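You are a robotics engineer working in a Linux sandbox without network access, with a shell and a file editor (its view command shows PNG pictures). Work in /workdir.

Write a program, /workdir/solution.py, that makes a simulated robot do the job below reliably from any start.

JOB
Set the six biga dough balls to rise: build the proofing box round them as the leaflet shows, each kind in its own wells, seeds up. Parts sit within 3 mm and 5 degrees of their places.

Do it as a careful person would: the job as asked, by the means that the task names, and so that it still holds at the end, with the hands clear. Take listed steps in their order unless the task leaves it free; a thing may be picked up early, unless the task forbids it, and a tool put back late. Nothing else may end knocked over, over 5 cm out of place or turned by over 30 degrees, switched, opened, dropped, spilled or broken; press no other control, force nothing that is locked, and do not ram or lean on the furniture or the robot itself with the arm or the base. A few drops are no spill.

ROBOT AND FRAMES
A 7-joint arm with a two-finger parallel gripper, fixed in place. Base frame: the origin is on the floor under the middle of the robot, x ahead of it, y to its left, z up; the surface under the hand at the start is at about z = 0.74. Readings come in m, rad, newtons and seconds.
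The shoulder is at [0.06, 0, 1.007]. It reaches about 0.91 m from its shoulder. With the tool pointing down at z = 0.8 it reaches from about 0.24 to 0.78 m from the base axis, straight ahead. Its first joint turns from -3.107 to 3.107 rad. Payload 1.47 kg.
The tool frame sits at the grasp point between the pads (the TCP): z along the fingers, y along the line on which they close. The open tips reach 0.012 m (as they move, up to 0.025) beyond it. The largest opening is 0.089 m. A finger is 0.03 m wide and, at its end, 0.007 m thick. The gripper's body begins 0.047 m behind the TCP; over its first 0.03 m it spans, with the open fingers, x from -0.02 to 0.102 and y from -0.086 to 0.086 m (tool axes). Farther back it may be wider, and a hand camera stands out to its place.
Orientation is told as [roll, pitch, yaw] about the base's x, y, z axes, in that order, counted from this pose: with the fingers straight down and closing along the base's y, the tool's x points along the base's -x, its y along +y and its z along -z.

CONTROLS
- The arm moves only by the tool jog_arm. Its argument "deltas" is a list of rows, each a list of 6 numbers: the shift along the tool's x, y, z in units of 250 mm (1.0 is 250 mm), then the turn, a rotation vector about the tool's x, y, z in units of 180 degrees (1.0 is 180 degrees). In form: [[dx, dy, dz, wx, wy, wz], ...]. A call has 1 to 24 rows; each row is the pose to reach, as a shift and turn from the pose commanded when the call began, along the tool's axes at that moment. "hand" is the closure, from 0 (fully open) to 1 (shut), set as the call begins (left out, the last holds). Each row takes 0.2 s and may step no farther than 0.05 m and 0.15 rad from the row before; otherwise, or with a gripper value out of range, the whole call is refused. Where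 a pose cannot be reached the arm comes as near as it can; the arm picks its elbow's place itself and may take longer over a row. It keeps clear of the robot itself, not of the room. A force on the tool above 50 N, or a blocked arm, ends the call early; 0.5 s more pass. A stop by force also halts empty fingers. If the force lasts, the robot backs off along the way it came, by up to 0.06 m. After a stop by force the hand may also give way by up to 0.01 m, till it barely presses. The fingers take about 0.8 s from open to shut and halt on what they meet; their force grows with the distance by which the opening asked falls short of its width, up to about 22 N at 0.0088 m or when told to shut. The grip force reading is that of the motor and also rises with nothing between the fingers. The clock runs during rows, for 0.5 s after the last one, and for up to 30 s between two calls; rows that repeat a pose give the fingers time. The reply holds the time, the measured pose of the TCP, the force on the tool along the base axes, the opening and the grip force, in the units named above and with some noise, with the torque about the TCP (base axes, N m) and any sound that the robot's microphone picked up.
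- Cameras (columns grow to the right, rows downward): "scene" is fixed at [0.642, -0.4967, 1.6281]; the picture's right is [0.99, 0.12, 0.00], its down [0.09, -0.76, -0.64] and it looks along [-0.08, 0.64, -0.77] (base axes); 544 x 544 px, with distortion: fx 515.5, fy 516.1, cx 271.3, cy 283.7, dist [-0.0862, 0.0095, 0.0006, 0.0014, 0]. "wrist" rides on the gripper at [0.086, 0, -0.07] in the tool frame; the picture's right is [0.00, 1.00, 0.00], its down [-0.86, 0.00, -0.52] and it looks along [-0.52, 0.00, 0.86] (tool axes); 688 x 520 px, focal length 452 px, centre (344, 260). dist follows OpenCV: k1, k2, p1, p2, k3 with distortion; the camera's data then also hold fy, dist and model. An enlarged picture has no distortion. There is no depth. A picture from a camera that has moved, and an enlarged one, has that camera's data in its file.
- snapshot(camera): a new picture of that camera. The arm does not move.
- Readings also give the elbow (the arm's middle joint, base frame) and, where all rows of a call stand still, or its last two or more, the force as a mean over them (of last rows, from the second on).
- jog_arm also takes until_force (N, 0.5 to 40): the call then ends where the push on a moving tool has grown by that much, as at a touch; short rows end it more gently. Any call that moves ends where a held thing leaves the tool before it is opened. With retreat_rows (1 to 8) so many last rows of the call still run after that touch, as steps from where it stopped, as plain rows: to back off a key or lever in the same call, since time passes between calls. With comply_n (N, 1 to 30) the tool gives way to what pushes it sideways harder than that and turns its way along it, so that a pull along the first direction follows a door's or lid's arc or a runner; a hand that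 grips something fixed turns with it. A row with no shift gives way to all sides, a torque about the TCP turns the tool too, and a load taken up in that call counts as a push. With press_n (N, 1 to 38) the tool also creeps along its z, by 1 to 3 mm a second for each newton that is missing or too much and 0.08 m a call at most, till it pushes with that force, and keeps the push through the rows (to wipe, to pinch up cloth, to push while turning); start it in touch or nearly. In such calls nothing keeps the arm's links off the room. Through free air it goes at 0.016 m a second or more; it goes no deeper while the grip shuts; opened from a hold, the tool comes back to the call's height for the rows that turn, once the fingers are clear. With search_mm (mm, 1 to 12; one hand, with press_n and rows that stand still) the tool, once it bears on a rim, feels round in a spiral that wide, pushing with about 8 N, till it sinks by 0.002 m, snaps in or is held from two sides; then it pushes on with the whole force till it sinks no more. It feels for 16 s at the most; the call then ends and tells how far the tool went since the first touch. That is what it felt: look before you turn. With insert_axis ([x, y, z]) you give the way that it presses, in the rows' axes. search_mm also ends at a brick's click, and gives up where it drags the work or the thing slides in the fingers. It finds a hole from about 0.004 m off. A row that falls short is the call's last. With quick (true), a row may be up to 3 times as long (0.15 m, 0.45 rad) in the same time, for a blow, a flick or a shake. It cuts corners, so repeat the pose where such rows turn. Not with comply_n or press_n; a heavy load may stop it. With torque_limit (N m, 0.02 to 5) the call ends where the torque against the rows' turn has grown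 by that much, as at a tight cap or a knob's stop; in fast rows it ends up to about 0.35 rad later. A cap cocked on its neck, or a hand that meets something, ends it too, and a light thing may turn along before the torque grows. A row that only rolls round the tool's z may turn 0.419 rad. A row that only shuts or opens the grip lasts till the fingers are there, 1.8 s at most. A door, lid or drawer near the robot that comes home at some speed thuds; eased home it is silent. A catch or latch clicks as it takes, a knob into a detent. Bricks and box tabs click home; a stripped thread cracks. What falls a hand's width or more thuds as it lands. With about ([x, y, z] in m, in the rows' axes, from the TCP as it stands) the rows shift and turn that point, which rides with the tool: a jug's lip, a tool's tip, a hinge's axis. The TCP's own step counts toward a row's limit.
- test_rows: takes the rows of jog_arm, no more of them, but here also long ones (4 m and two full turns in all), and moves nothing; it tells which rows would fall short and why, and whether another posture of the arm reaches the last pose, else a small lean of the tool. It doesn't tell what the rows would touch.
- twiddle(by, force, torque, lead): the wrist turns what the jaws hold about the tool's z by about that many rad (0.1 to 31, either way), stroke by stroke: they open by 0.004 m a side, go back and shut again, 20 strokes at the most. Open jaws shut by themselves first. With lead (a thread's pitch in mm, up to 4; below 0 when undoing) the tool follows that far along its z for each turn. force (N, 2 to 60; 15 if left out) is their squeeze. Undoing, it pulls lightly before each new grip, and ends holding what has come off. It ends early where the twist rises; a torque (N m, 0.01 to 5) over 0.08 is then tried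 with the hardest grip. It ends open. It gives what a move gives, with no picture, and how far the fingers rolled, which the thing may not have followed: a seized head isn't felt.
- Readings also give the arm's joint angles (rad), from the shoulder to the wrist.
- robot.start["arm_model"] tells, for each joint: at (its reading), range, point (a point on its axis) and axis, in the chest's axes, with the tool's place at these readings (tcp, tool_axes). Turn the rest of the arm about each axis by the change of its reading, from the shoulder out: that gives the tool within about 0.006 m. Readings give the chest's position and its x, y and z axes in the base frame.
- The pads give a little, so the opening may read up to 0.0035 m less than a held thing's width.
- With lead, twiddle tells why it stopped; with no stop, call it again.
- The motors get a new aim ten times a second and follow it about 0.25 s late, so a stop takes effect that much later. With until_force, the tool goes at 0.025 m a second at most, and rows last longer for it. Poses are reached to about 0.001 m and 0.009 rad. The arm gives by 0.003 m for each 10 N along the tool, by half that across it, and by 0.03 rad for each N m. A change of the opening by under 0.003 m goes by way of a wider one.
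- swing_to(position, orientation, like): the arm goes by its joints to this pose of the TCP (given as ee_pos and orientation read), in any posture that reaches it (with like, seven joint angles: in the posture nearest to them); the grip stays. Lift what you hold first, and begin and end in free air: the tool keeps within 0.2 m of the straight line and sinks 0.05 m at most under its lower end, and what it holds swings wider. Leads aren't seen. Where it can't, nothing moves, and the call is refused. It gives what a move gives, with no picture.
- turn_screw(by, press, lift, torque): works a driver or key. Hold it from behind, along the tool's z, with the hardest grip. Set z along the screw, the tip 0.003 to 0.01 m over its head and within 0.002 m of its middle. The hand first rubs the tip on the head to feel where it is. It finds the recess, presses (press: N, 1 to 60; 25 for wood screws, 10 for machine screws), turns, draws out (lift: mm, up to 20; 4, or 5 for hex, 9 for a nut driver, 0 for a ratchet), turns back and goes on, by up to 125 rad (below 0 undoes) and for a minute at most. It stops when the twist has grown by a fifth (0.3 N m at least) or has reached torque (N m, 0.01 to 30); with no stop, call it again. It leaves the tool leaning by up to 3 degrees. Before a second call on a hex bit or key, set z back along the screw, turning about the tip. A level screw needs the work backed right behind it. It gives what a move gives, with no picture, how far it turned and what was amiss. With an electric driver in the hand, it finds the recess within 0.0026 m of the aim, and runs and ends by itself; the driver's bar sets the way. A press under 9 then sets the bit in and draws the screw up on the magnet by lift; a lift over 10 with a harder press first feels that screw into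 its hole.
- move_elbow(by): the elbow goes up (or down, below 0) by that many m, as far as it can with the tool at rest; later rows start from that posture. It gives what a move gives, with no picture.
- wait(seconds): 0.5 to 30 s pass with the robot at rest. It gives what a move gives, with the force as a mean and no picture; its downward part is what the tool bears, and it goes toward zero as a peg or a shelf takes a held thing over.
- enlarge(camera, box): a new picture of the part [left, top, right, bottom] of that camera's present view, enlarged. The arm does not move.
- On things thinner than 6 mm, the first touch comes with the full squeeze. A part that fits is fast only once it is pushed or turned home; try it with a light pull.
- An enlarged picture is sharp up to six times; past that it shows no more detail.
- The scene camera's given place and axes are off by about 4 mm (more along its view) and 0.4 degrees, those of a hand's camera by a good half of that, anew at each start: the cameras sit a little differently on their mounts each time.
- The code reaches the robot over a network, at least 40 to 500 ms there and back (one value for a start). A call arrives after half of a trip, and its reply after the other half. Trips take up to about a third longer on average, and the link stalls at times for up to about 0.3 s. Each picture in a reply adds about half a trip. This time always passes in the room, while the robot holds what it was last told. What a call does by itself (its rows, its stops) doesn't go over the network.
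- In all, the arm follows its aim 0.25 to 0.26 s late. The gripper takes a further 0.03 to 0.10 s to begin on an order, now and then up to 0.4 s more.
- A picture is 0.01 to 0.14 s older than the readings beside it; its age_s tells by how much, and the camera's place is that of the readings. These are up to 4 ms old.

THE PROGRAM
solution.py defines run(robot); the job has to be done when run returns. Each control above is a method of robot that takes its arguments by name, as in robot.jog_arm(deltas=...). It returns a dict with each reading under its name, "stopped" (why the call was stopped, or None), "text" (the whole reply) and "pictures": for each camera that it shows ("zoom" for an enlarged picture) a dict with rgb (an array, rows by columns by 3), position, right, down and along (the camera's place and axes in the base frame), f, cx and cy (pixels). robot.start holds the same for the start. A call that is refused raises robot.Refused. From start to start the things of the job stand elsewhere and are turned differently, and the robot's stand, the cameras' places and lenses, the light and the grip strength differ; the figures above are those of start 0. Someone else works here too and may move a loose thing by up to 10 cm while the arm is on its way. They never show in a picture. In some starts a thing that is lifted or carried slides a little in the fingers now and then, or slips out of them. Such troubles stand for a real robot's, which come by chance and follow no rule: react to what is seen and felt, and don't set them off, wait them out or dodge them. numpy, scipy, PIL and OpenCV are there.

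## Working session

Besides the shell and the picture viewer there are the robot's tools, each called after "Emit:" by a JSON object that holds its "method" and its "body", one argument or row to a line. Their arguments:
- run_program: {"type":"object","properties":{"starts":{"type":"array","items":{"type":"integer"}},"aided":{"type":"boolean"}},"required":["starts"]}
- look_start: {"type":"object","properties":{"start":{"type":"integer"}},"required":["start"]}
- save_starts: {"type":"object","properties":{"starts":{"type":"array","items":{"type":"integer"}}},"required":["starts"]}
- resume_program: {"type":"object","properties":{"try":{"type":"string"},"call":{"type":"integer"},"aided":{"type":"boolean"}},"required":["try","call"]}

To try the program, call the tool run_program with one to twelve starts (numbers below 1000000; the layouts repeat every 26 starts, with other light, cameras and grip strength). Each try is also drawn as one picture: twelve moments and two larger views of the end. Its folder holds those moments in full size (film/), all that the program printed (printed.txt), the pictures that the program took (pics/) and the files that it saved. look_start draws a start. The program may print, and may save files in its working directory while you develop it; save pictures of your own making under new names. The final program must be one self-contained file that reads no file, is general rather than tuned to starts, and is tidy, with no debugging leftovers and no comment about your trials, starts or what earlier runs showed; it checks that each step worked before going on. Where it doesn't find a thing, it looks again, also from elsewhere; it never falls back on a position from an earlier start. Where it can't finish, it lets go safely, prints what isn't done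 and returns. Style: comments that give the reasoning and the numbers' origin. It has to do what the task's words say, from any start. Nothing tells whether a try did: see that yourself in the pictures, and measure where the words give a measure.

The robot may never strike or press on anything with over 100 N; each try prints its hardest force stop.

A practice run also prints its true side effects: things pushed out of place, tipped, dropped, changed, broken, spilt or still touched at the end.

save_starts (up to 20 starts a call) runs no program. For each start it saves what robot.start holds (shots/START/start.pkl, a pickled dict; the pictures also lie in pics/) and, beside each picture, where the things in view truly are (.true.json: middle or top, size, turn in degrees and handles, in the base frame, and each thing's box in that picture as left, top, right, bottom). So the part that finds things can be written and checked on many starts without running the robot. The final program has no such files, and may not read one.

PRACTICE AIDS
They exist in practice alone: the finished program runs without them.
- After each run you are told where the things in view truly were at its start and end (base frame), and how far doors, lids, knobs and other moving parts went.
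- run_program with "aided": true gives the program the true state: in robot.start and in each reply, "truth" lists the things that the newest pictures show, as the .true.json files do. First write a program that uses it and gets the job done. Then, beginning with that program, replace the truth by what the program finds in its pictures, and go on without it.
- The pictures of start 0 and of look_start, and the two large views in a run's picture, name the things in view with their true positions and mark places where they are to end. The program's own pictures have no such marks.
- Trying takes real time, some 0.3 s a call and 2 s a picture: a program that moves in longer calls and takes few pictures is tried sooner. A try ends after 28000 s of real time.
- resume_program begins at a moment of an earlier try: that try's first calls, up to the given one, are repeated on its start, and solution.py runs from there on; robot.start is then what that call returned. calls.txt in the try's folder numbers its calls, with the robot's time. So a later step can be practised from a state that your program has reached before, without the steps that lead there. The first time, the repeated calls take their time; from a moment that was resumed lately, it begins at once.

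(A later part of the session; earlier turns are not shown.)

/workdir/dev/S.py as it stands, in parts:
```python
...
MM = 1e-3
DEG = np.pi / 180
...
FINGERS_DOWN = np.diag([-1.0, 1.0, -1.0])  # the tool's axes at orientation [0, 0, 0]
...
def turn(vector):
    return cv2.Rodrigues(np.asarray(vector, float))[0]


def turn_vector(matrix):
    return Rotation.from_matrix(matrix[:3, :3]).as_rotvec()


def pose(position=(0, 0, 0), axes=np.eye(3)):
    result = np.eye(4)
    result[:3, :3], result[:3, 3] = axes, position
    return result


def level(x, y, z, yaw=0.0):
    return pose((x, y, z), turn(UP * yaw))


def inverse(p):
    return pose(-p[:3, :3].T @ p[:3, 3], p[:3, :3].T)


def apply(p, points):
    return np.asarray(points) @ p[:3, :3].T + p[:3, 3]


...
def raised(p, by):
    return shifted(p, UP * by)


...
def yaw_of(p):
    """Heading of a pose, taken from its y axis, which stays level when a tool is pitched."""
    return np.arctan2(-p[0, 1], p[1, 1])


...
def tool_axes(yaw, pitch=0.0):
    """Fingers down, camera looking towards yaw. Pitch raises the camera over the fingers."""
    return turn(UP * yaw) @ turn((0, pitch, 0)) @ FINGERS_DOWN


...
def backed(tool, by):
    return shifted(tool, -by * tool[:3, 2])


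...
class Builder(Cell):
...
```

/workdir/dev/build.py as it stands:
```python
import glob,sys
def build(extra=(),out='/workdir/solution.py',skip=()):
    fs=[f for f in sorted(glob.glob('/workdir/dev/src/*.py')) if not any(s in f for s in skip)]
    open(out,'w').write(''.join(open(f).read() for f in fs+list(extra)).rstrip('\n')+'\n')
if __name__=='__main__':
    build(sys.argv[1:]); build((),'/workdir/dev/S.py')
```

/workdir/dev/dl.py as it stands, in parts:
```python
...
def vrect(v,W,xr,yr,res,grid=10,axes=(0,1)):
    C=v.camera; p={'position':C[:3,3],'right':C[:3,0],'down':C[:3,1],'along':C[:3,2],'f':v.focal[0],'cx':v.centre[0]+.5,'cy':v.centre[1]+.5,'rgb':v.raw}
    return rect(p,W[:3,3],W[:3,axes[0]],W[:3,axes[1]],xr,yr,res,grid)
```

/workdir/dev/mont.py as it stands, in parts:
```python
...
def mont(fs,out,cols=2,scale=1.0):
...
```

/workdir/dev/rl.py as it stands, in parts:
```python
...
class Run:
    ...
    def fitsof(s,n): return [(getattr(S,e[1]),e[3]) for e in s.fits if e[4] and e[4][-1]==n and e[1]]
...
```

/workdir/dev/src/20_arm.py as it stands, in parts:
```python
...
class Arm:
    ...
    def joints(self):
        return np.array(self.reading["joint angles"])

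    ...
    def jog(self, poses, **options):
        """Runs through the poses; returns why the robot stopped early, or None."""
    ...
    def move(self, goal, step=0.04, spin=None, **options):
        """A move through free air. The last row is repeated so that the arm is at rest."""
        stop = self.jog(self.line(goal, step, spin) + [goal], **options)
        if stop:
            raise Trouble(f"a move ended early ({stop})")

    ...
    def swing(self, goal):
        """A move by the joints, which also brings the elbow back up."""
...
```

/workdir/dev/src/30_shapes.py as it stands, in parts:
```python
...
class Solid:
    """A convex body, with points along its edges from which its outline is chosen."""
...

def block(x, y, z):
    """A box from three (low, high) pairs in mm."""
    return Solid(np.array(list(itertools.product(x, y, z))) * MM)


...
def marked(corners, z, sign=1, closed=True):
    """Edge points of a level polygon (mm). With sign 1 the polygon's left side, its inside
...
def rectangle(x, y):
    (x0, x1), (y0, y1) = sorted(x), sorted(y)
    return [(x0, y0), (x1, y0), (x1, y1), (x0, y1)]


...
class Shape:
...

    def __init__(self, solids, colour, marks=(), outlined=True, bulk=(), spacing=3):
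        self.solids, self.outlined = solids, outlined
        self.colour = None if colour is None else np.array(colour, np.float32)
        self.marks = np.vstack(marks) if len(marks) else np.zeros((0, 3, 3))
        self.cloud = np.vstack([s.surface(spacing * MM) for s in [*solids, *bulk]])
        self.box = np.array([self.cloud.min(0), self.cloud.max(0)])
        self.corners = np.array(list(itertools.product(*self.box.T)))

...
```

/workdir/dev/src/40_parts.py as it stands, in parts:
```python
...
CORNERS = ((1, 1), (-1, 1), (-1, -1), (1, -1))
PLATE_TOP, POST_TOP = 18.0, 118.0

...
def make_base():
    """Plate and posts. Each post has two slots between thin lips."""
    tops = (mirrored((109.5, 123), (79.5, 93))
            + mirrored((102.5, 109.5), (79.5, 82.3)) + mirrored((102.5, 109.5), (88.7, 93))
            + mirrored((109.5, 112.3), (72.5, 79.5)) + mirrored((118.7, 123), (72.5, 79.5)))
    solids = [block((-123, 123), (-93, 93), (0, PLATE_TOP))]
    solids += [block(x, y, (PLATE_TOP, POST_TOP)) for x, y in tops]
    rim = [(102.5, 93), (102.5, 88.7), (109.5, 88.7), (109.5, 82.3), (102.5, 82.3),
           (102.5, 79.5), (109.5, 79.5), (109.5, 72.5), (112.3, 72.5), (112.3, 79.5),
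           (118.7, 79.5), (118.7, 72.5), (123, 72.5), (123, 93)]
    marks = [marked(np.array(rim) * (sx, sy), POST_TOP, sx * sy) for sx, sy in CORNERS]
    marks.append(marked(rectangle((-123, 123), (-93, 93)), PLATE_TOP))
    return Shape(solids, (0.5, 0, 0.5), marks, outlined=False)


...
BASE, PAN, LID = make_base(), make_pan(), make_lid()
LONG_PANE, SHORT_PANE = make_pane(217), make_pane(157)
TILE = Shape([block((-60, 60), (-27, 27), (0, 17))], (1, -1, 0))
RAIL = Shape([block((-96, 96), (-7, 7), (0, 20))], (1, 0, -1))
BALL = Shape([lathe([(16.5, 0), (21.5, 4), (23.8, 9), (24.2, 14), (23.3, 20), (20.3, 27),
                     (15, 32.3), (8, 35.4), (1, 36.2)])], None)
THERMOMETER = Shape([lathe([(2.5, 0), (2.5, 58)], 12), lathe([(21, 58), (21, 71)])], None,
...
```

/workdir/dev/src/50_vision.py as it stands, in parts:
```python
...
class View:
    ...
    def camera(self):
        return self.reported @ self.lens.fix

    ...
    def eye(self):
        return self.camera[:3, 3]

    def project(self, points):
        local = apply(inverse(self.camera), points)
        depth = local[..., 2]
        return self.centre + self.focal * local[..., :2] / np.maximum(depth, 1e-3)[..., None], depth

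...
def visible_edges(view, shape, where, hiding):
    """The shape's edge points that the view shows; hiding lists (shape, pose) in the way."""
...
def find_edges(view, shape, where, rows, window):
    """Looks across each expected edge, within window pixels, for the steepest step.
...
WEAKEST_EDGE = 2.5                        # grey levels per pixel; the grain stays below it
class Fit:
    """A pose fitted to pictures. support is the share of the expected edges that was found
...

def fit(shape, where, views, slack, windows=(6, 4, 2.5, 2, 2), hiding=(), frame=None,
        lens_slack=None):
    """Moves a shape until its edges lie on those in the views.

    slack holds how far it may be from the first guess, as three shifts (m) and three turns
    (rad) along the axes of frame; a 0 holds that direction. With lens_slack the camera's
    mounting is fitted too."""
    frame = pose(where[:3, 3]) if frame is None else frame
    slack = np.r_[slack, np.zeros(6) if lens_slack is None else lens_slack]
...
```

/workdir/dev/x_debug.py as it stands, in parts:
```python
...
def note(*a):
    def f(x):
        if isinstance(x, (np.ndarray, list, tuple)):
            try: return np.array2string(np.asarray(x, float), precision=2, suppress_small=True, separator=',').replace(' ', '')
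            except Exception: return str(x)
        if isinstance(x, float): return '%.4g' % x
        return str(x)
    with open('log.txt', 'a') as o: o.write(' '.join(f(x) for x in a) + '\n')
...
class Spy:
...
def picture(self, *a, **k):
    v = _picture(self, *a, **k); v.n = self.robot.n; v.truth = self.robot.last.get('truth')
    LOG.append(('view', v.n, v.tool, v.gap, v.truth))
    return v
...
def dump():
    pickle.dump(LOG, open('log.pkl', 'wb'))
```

```bash
cd /workdir && cat > dev/x_q.py <<'E'
def run(robot):
    robot = Spy(robot); c = Builder(robot); arm = c.arm
    T = pose((0.45, 0.2, 0.95), tool_axes(-0.8))
    arm.swing(T); arm.move(T); v = c.picture(); M = inverse(T) @ v.reported
    def show(tag):
        C = c.picture().reported @ inverse(M); d = inverse(T) @ C; a = inverse(T) @ arm.aim; e = inverse(T) @ arm.tool
        note('R', tag, 'aim', a[:3, 3] / MM, turn_vector(a) / MM, 'cam', d[:3, 3] / MM, turn_vector(d) / MM, 'ee', e[:3, 3] / MM, turn_vector(e) / MM)
    def sw(G):
        angles = Rotation.from_matrix(G[:3, :3] @ FINGERS_DOWN).as_euler("xyz")
        arm.reading = robot.swing_to(position=G[:3, 3].tolist(), orientation=angles.tolist(), like=arm.joints.tolist()); arm.aim = G
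    for k in range(1, 7):
        sw(T @ level(0, .0003 * k, 0, .002 * k)); show('swing')
    for k in range(3):
        arm.jog([backed(arm.aim, -.001 * j) for j in range(1, 5)] + [backed(arm.aim, -.004)]); show('down')
    sw(T); show('swing back')
    arm.jog([T] * 3); show('still')
    for k in range(1, 9):
        arm.jog([T @ level(0, .00025 * k, 0)] * 2); show('jog y')
    A = arm.aim
    for k in range(1, 9):
        arm.jog([A @ level(0, 0, 0, .002 * k)] * 2); show('jog yaw')
    for k in range(3):
        G = T @ level(.0004, -.0003 * k, .002 * k, -.003 * k); sw(G); show('swing'); arm.jog([G] * 2); show('still')
    dump()
E
python3 dev/build.py dev/x_debug.py dev/x_q.py
```

```text
(no output)
```

Emit:
{"method": "run_program", "body": {
  "starts": [0]
}}

```text
start 0: the program ran to its end; ended at 55 s after 69 calls; force stops 0; side effects: none; picture: runs/011_start0/film.png
truly, at the start (base frame, m): proofing box base middle [0.426, 0.299, 0.799], turned -45.0 degrees; terracotta warming tile middle [0.277, 0.217, 0.748], turned 157.0 degrees; roll pan middle [0.682, 0.154, 0.752], turned -42.0 degrees; wooden rail middle [0.472, 0.438, 0.75], turned 139.0 degrees; wooden rail middle [0.58, 0.394, 0.75], turned -44.0 degrees; floured dough ball middle [0.426, 0.054, 0.77], turned -169.0 degrees; floured dough ball middle [0.636, -0.137, 0.758], turned 97.0 degrees; poppy seed dough ball middle [0.824, 0.194, 0.758], turned 147.0 degrees; poppy seed dough ball middle [0.535, 0.11, 0.77], turned -45.0 degrees; flax seed dough ball middle [0.561, -0.038, 0.77], turned -15.0 degrees; flax seed dough ball middle [0.725, 0.286, 0.758], turned 23.0 degrees; short side pane middle [0.245, 0.573, 0.797], turned -50.0 degrees; short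 side pane middle [0.276, 0.599, 0.797], turned -50.0 degrees; long side pane middle [0.307, 0.624, 0.797], turned -50.0 degrees; long side pane middle [0.338, 0.65, 0.797], turned -50.0 degrees; proofing box lid middle [0.164, 0.449, 0.759], turned -44.0 degrees
truly, at the end (base frame, m): proofing box base middle [0.426, 0.299, 0.799], turned -45.0 degrees; terracotta warming tile middle [0.277, 0.217, 0.748], turned 157.0 degrees; roll pan middle [0.682, 0.154, 0.752], turned -42.0 degrees; wooden rail middle [0.472, 0.438, 0.75], turned 139.0 degrees; wooden rail middle [0.58, 0.394, 0.75], turned -44.0 degrees; floured dough ball middle [0.426, 0.054, 0.77], turned -169.0 degrees; floured dough ball middle [0.636, -0.137, 0.758], turned 97.0 degrees; poppy seed dough ball middle [0.824, 0.194, 0.758], turned 147.0 degrees; poppy seed dough ball middle [0.535, 0.11, 0.77], turned -45.0 degrees; flax seed dough ball middle [0.561, -0.038, 0.77], turned -15.0 degrees; flax seed dough ball middle [0.725, 0.286, 0.758], turned 23.0 degrees; short side pane middle [0.245, 0.573, 0.797], turned -50.0 degrees; proofing box lid middle [0.164, 0.449, 0.759], turned -44.0 degrees; dial thermometer middle [0.905, 0.125, 0.753], turned -95.0 degrees; floured board middle [0.563, 0.025, 0.746], turned -45.0 degrees; thermometer block middle [0.787, 0.045, 0.772], turned -45.0 degrees
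```

```bash
cd /workdir && grep "^R" runs/011_start0/log.txt; head -12 runs/011_start0/calls.txt | tr '\n' ';'
```

```text
R swing aim [0.,0.3,0.] [0.,0.,2.] cam [0.,0.,0.] [-0.05,0.01,0.01] ee [0.,0.,0.] [3.,2.,-2.]
R swing aim [-0.,0.6,0.] [0.,0.,4.] cam [0.14,0.13,0.08] [-0.27,-0.28,8.62] ee [0.,0.,0.] [3.99,2.01,6.]
R swing aim [-0.,0.9,0.] [0.,0.,6.] cam [-0.53,1.01,-0.09] [-0.33,0.06,8.46] ee [-0.55,0.86,-0.1] [3.99,2.01,6.]
R swing aim [-0.,1.2,0.] [0.,0.,8.] cam [0.23,1.6,0.08] [-0.24,-0.28,8.83] ee [0.38,1.76,0.] [3.99,2.01,6.]
R swing aim [-0.,1.5,0.] [0.,0.,10.] cam [0.17,1.51,0.08] [-0.24,-0.2,8.98] ee [0.31,1.69,0.] [3.99,2.01,6.]
R swing aim [-0.,1.8,0.] [0.,0.,12.] cam [0.17,1.52,0.08] [-0.23,-0.22,8.96] ee [0.31,1.69,0.] [3.99,2.01,6.]
R down aim [-0.,1.8,4.] [0.,0.,12.] cam [0.32,2.02,3.56] [-1.41,-0.5,17.35] ee [0.1,1.77,3.6] [2.98,2.02,15.]
R down aim [-0.,1.8,8.] [0.,0.,12.] cam [0.03,2.,7.56] [-0.97,-0.51,17.23] ee [0.1,1.77,7.7] [2.98,2.02,15.]
R down aim [-0.,1.8,12.] [0.,0.,12.] cam [0.25,1.91,11.77] [-0.97,-0.4,17.41] ee [0.17,2.12,12.2] [2.98,2.02,15.]
R swing back aim [0.,0.,0.] [0.,0.,0.] cam [-0.03,-0.28,0.19] [-3.64,-1.36,2.11] ee [-0.,-0.28,-0.1] [-2.,0.,-4.]
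R still aim [0.,0.,0.] [0.,0.,0.] cam [-0.02,-0.31,0.19] [-3.43,-1.28,2.32] ee [-0.29,-0.28,0.3] [0.,0.,-1.]
R jog y aim [-0.,0.25,0.] [0.,0.,0.] cam [0.84,0.44,0.3] [-3.8,-1.24,2.03] ee [0.85,0.41,0.2] [0.,0.,-1.]
R jog y aim [0.,0.5,0.] [0.,0.,0.] cam [0.77,0.35,0.3] [-3.8,-1.21,2.18] ee [0.78,0.34,0.2] [0.,0.,-1.]
R jog y aim [-0.,0.75,0.] [0.,0.,0.] cam [0.07,1.09,0.2] [-3.91,-1.21,2.08] ee [0.09,1.2,0.3] [0.,0.,-1.]
R jog y aim [-0.,1.,0.] [0.,0.,0.] cam [0.07,1.09,0.2] [-3.91,-1.16,2.08] ee [0.09,1.2,0.3] [0.,0.,-1.]
R jog y aim [-0.,1.25,0.] [0.,0.,0.] cam [0.07,1.09,0.2] [-3.96,-1.21,2.08] ee [0.09,1.2,0.3] [0.,0.,-1.]
R jog y aim [-0.,1.5,0.] [0.,0.,0.] cam [-0.48,2.19,0.4] [-3.59,-1.22,2.24] ee [-0.68,1.99,0.2] [0.,0.,-1.]
R jog y aim [0.,1.75,0.] [0.,0.,0.] cam [-0.48,2.2,0.39] [-3.61,-1.27,2.16] ee [-0.61,1.92,0.2] [0.,0.,-1.]
R jog y aim [-0.,2.,0.] [0.,0.,0.] cam [0.51,2.62,0.29] [-3.65,-1.28,2.02] ee [0.32,2.68,0.2] [0.,0.,-1.]
R jog yaw aim [-0.,2.,0.] [0.,0.,2.] cam [0.52,2.64,-0.9] [-4.08,-1.14,2.2] ee [0.4,2.89,-0.8] [0.,0.,-1.]
R jog yaw aim [-0.,2.,0.] [0.,0.,4.] cam [-0.63,2.19,-0.61] [-3.87,-1.34,2.52] ee [-0.61,1.92,-0.6] [0.,0.,-1.]
R jog yaw aim [-0.,2.,0.] [0.,0.,6.] cam [-0.39,1.96,0.31] [-3.61,-1.12,10.77] ee [-0.4,1.84,0.2] [0.,0.,8.]
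R jog yaw aim [-0.,2.,0.] [0.,0.,8.] cam [-0.39,1.98,0.3] [-3.8,-1.2,10.68] ee [-0.47,1.92,0.1] [0.,0.,8.]
R jog yaw aim [-0.,2.,0.] [0.,0.,10.] cam [-0.39,1.98,0.3] [-3.8,-1.2,10.68] ee [-0.4,1.99,0.1] [0.,0.,8.]
R jog yaw aim [-0.,2.,0.] [0.,0.,12.] cam [-0.39,1.98,0.3] [-3.8,-1.2,10.68] ee [-0.4,1.99,0.1] [0.,0.,8.]
R jog yaw aim [-0.,2.,0.] [0.,0.,14.] cam [-0.39,1.98,0.3] [-3.77,-1.17,10.7] ee [-0.4,1.99,0.1] [0.,0.,8.]
R jog yaw aim [-0.,2.,0.] [0.,0.,16.] cam [-0.47,1.85,0.27] [-3.77,-1.6,19.68] ee [-0.4,1.99,0.1] [0.,0.,17.]
R swing aim [0.4,0.,0.] [0.,0.,0.] cam [0.75,0.43,0.27] [-4.17,-1.5,1.63] ee [0.99,0.13,0.3] [0.,0.,-1.]
R still aim [0.4,0.,0.] [0.,0.,0.] cam [0.67,0.48,0.27] [-4.24,-1.55,1.95] ee [0.78,0.2,0.2] [0.,0.,-1.]
R swing aim [0.4,-0.3,2.] [0.,0.,-3.] cam [0.2,0.06,2.3] [-3.62,-1.15,2.23] ee [-0.07,-0.07,2.1] [0.,0.,-1.]
R still aim [0.4,-0.3,2.] [0.,0.,-3.] cam [0.2,0.07,2.2] [-3.68,-1.15,2.15] ee [0.14,-0.14,2.3] [0.,0.,-1.]
R swing aim [0.4,-0.6,4.] [0.,0.,-6.] cam [-0.1,-0.02,4.4] [-3.81,-1.17,-6.54] ee [-0.07,-0.21,4.6] [0.,0.,-10.]
R still aim [0.4,-0.6,4.] [0.,0.,-6.] cam [-0.17,0.07,4.29] [-3.92,-1.24,-6.65] ee [-0.07,-0.21,4.4] [0.,0.,-10.]
1 1.6 s swing_to;2 2.7 s jog_arm;3 2.9 s snapshot;4 4.1 s swing_to;5 4.3 s snapshot;6 5.4 s swing_to;7 5.7 s snapshot;8 6.8 s swing_to;9 7.1 s snapshot;10 8.2 s swing_to;11 8.5 s snapshot;12 9.6 s swing_to;
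```

```bash
cd /workdir && python3 - <<'E'
s=open('dev/src/30_shapes.py').read()
s=s.replace('''def block(x, y, z):
    """A box from three (low, high) pairs in mm."""
    return Solid(np.array(list(itertools.product(x, y, z))) * MM)
''','''def block(x, y, z, bevel=0.0):
    """A box from three (low, high) pairs in mm."""
    corners = np.array(list(itertools.product(x, y, z)), float)
    inward = bevel * np.sign(corners.mean(0) - corners)
    return Solid(np.vstack([corners + inward * (1 - axis) for axis in np.eye(3)]) * MM)
''')
s=s.replace("outlined=True, bulk=(), spacing=3):","outlined=True, bulk=(), rough=0.2, spacing=3):").replace("self.solids, self.outlined = solids, outlined","self.solids, self.outlined, self.rough = solids, outlined, rough * MM")
open('dev/src/30_shapes.py','w').write(s)

s=open('dev/src/50_vision.py').read()
i=s.index('def fit(')
s=s[:i]+'''def fit(shape, where, views, slack, reach, hiding=(), frame=None, lens_slack=(0,) * 6):
    """Moves a shape until its edges lie on those in the views, first looking reach (m) far.

    slack holds how far it may be from the first guess, as three shifts (m) and three turns
    (rad) along the axes of frame; a 0 holds that direction. With lens_slack the camera's
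    mounting is fitted too."""
    frame = pose(where[:3, 3]) if frame is None else frame
    slack = np.r_[slack, lens_slack]
    free, lens = slack > 0, views[0].lens
    first, first_fix, state = where, lens.fix, np.zeros(12)
    for number, share in enumerate((1, 0.7, 0.45, 0.25, 0, 0)):
        if number % 2 == 0:
            edges = [visible_edges(view, shape, where, hiding) for view in views]
        matches, strength, blur, window = [], [], [], []
        for view, rows in zip(views, edges):
            if len(rows):
                # Errors count in pixels, or in the shape's own roughness where that is more.
                scale = view.focal[0] / np.median(view.project(apply(where, rows[:, 0]))[1])
                least = max(1.0, shape.rough * scale)
                wide = max(share * reach * scale, 2 * least)
                pixels, normal, step = find_edges(view, shape, where, rows, wide)
                matches.append((view, rows[:, 0], pixels, normal / least))
                strength, window = np.r_[strength, step], np.r_[window, [wide / least] * len(rows)]
        if not matches:
            lens.fix = first_fix
            return Fit(first, 0.0, 0)
        weight = (strength > WEAKEST_EDGE) * np.minimum(strength / (np.median(strength) + 1), 1)
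        for cut in (window, window * 0.7, np.maximum(window * 0.5, 1.2)):
            errors, jacobians = [], []
            for view, local, pixels, normal in matches:
                points = apply(where, local)
                seen = apply(inverse(view.camera), points)
                errors.append(np.sum(normal * (pixels - view.project(points)[0]), 1))
                pull = normal * view.focal / seen[:, 2:]
                pull = np.c_[pull, -np.sum(pull * seen[:, :2], 1) / seen[:, 2]]
                in_frame = pull @ view.camera[:3, :3].T @ frame[:3, :3]
                lever = apply(inverse(frame), points) - state[:3]
                jacobians.append(np.c_[in_frame, np.cross(lever, in_frame),
                                       -pull, -np.cross(seen, pull)])
            error, jacobian = np.concatenate(errors), np.vstack(jacobians)[:, free]
            # Neighbouring edge points share their errors, so each counts for little.
            w = 0.3 * weight * np.maximum(1 - (error / cut) ** 2, 0) ** 2
            prior = 1 / slack[free] ** 2
            state[free] += np.linalg.solve(jacobian.T @ (w[:, None] * jacobian) + np.diag(prior),
                                           jacobian.T @ (w * error) - prior * state[free])
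            where = frame @ pose(state[:3], turn(state[3:6])) @ inverse(frame) @ first
            lens.fix = first_fix @ pose(state[6:9], turn(state[9:]))
    return Fit(where, np.mean((np.abs(error) < 1.2) & (weight > 0)), len(error))


'''
s=s.replace("matches, strength, blur, window = [], [], [], []","matches, strength, window = [], [], []")
open('dev/src/50_vision.py','w').write(s)

s=open('dev/src/40_parts.py').read()
s=s.replace("PLATE_TOP, POST_TOP = 18.0, 118.0","PLATE_TOP, POST_TOP = 20.0, 118.0")
s=s.replace("solids = [block((-123, 123), (-93, 93), (0, PLATE_TOP))]","solids = [block((-123, 123), (-93, 93), (0, PLATE_TOP), 1.3)]")
s=s.replace("marks.append(marked(rectangle((-123, 123), (-93, 93)), PLATE_TOP))","marks.append(marked(rectangle((-123.2, 123.2), (-93.2, 93.2)), PLATE_TOP - 1.3))")
s=s.replace("block((-60, 60), (-27, 27), (0, 17))], (1, -1, 0))","block((-60, 60), (-27, 27), (0, 17), 0.9)], (1, -1, 0), rough=0.3)")
s=s.replace("block((-96, 96), (-7, 7), (0, 20))]","block((-96, 96), (-7, 7), (0, 20), 0.6)]")
s=s.replace('''[(16.5, 0), (21.5, 4), (23.8, 9), (24.2, 14), (23.3, 20), (20.3, 27),
                     (15, 32.3), (8, 35.4), (1, 36.2)])], None)''','''[(16.5, 0), (21.8, 4), (24.2, 9), (24.8, 14), (24, 20), (20.8, 27),
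                     (15.3, 32.5), (8, 35.7), (1, 36.5)])], None, rough=0.6)''')
open('dev/src/40_parts.py','w').write(s)
E
python3 dev/build.py; cat > dev/t16.py <<'E'
from rl import *
r=Run('010_start0')
W=[e for e in r.fits if e[1]=='BASE'][0]; ns=W[4]; W=W[3]
vs=[r.view(n) for n in ns]
f=fit(BASE,W,vs,[.01,.01,.003,0,0,.05],.003,lens_slack=[.003]*3+[.006]*3); print(f.where[:3,3]*1e3,W[:3,3]*1e3,r.lens.fix[:3,3]*1e3,turn_vector(r.lens.fix)*1e3,f.support); W=f.where
ims=[]
for n,z,xr,yr in((30,30,(75,110),(30,70)),(36,30,(75,110),(30,70)),(30,26,(35,75),(5,45)),(36,26,(35,75),(5,45))):
    ims.append(vrect(r.view(n),raised(W,z*MM),xr,yr,.1,5))
v=r.view(53); ims.append(vrect(v,raised(W,.026),(-75,-35),(-40,40),.15,5))
v=r.view(82); ims.append(vrect(v,raised(W,.030),(-110,-75),(30,70),.1,5))
mont(ims,'v/a.png',3,1)
E
python3 dev/t16.py
```

```text
[427.   299.05 739.39] [426.99 299.03 739.83] [-2.04 -2.92  2.76] [-0.93  1.15  8.97] 0.9679166666666666
```

View /workdir/v/a.png

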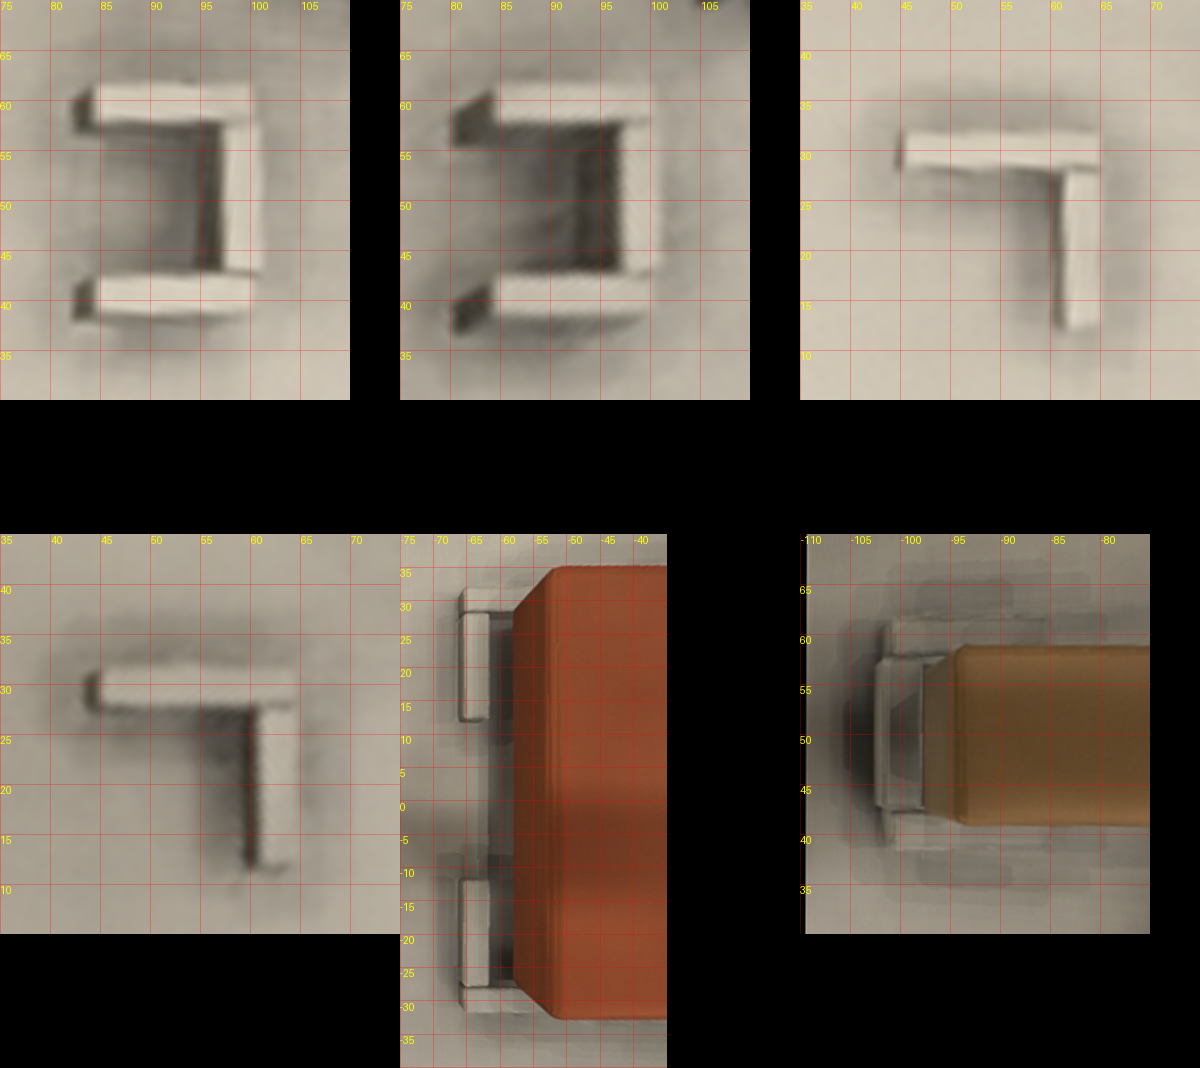

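```bash
cd /workdir && python3 - <<'E'
s=open('dev/src/40_parts.py').read()
s=s.replace('''    marks.append(marked(rectangle((-123.2''','''    seat = [(84.5, 38.5), (101, 38.5), (101, 61.5), (84.5, 61.5), (84.5, 57.7), (97, 57.7),
            (97, 42.3), (84.5, 42.3)]
    corner = [(61, 12), (65, 12), (65, 32), (45, 32), (45, 28), (61, 28)]
    for (rim, top), (sx, sy) in itertools.product(((seat, 29.7), (corner, 25.7)), CORNERS):
        marks.append(marked(np.array(rim) * (sx, sy), top, sx * sy))
    marks.append(marked(rectangle((-123.2''')
open('dev/src/40_parts.py','w').write(s)
E
python3 dev/build.py; cat > dev/t16.py <<'E'
from rl import *
r=Run('010_start0')
W=[e for e in r.fits if e[1]=='BASE'][0]; ns=W[4]; W=W[3]
vs=[r.view(n) for n in ns]
for tag,ex in (('5',[]),('+survey',[9,18]),('+hover',[51,80,108]),('+both',[9,18,51,80,108])):
  r.lens.fix=np.eye(4)
  f=fit(BASE,W,vs,[.01,.01,.003,0,0,.05],.008,lens_slack=[.003]*3+[.006]*3)
  f=fit(BASE,f.where,vs+[r.view(n) for n in ex],[.01,.01,.003,0,0,.05],.003,lens_slack=[.003]*3+[.006]*3); print(tag,f.where[:3,3]*1e3,yaw_of(f.where)/DEG,r.lens.fix[:3,3]*1e3,turn_vector(r.lens.fix)*1e3,f.support); B=f.where
  if tag not in('5','+both'): continue
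  for a,b in((51,53),(80,82),(108,110)):
    for ns in([a],[b],[a,b]):
        sh,w=r.fitsof(ns[-1])[0]
        V=[r.view(n) for n in ns]
        for v in V:
            s2,w2=r.fitsof(v.n)[0]; c=cv2.convexHull(v.project(apply(w2,s2.corners))[0].astype(np.int32)); cv2.fillConvexPoly(v.free,c,0)
        f=fit(BASE,B,V,[.003,.003,0,0,0,.01],.003); d=inverse(B)@f.where; print('  ',ns,d[:2,3]*1e3,round(turn_vector(d)[2]*1e3,1),round(f.support,2),f.count)
E
python3 dev/t16.py
```

```text
5 [427.01 299.06 739.32] -45.51018419470344 [-1.74 -2.9   2.91] [-0.82  0.33 10.21] 0.9569168630090878
   [51] [-0.53  0.57] 0.0 0.99 338
   [53] [-0.48 -0.04] -1.0 0.6 212
   [51, 53] [-0.52  0.58] 0.0 0.74 550
   [80] [-0.65  0.27] 0.3 0.84 678
   [82] [-1.1   0.21] 0.1 0.58 295
   [80, 82] [-0.88  0.25] 0.4 0.78 974
   [108] [0.46 0.66] 1.0 0.77 666
   [110] [0.21 0.45] -0.2 0.61 276
   [108, 110] [0.26 0.58] 1.1 0.74 939
+survey [427.04 299.04 739.49] -45.08922934164553 [-2.33 -2.86  2.77] [-0.92  2.05  3.24] 0.9608232085296305
+hover [427.01 299.08 739.24] -45.140738720366556 [-2.56 -2.7   3.07] [-0.23  2.69  4.2 ] 0.8457274826789838
+both [427.05 299.05 739.47] -45.097784445566944 [-2.4  -2.76  2.84] [-0.64  2.22  3.38] 0.8680259499536608
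   [51] [-0.54 -0.  ] -0.3 1.0 336
   [53] [-0.46 -0.44] -1.7 0.59 212
   [51, 53] [-0.5  -0.01] -0.5 0.77 549
   [80] [-0.3  -0.17] -0.4 0.83 679
   [82] [-0.73  0.02] -0.1 0.6 293
   [80, 82] [-0.51 -0.1 ] -0.9 0.77 973
   [108] [0.13 0.22] 0.0 0.77 665
   [110] [-0.16  0.3 ] -0.3 0.6 282
   [108, 110] [-0.11  0.25] -0.4 0.73 945
```

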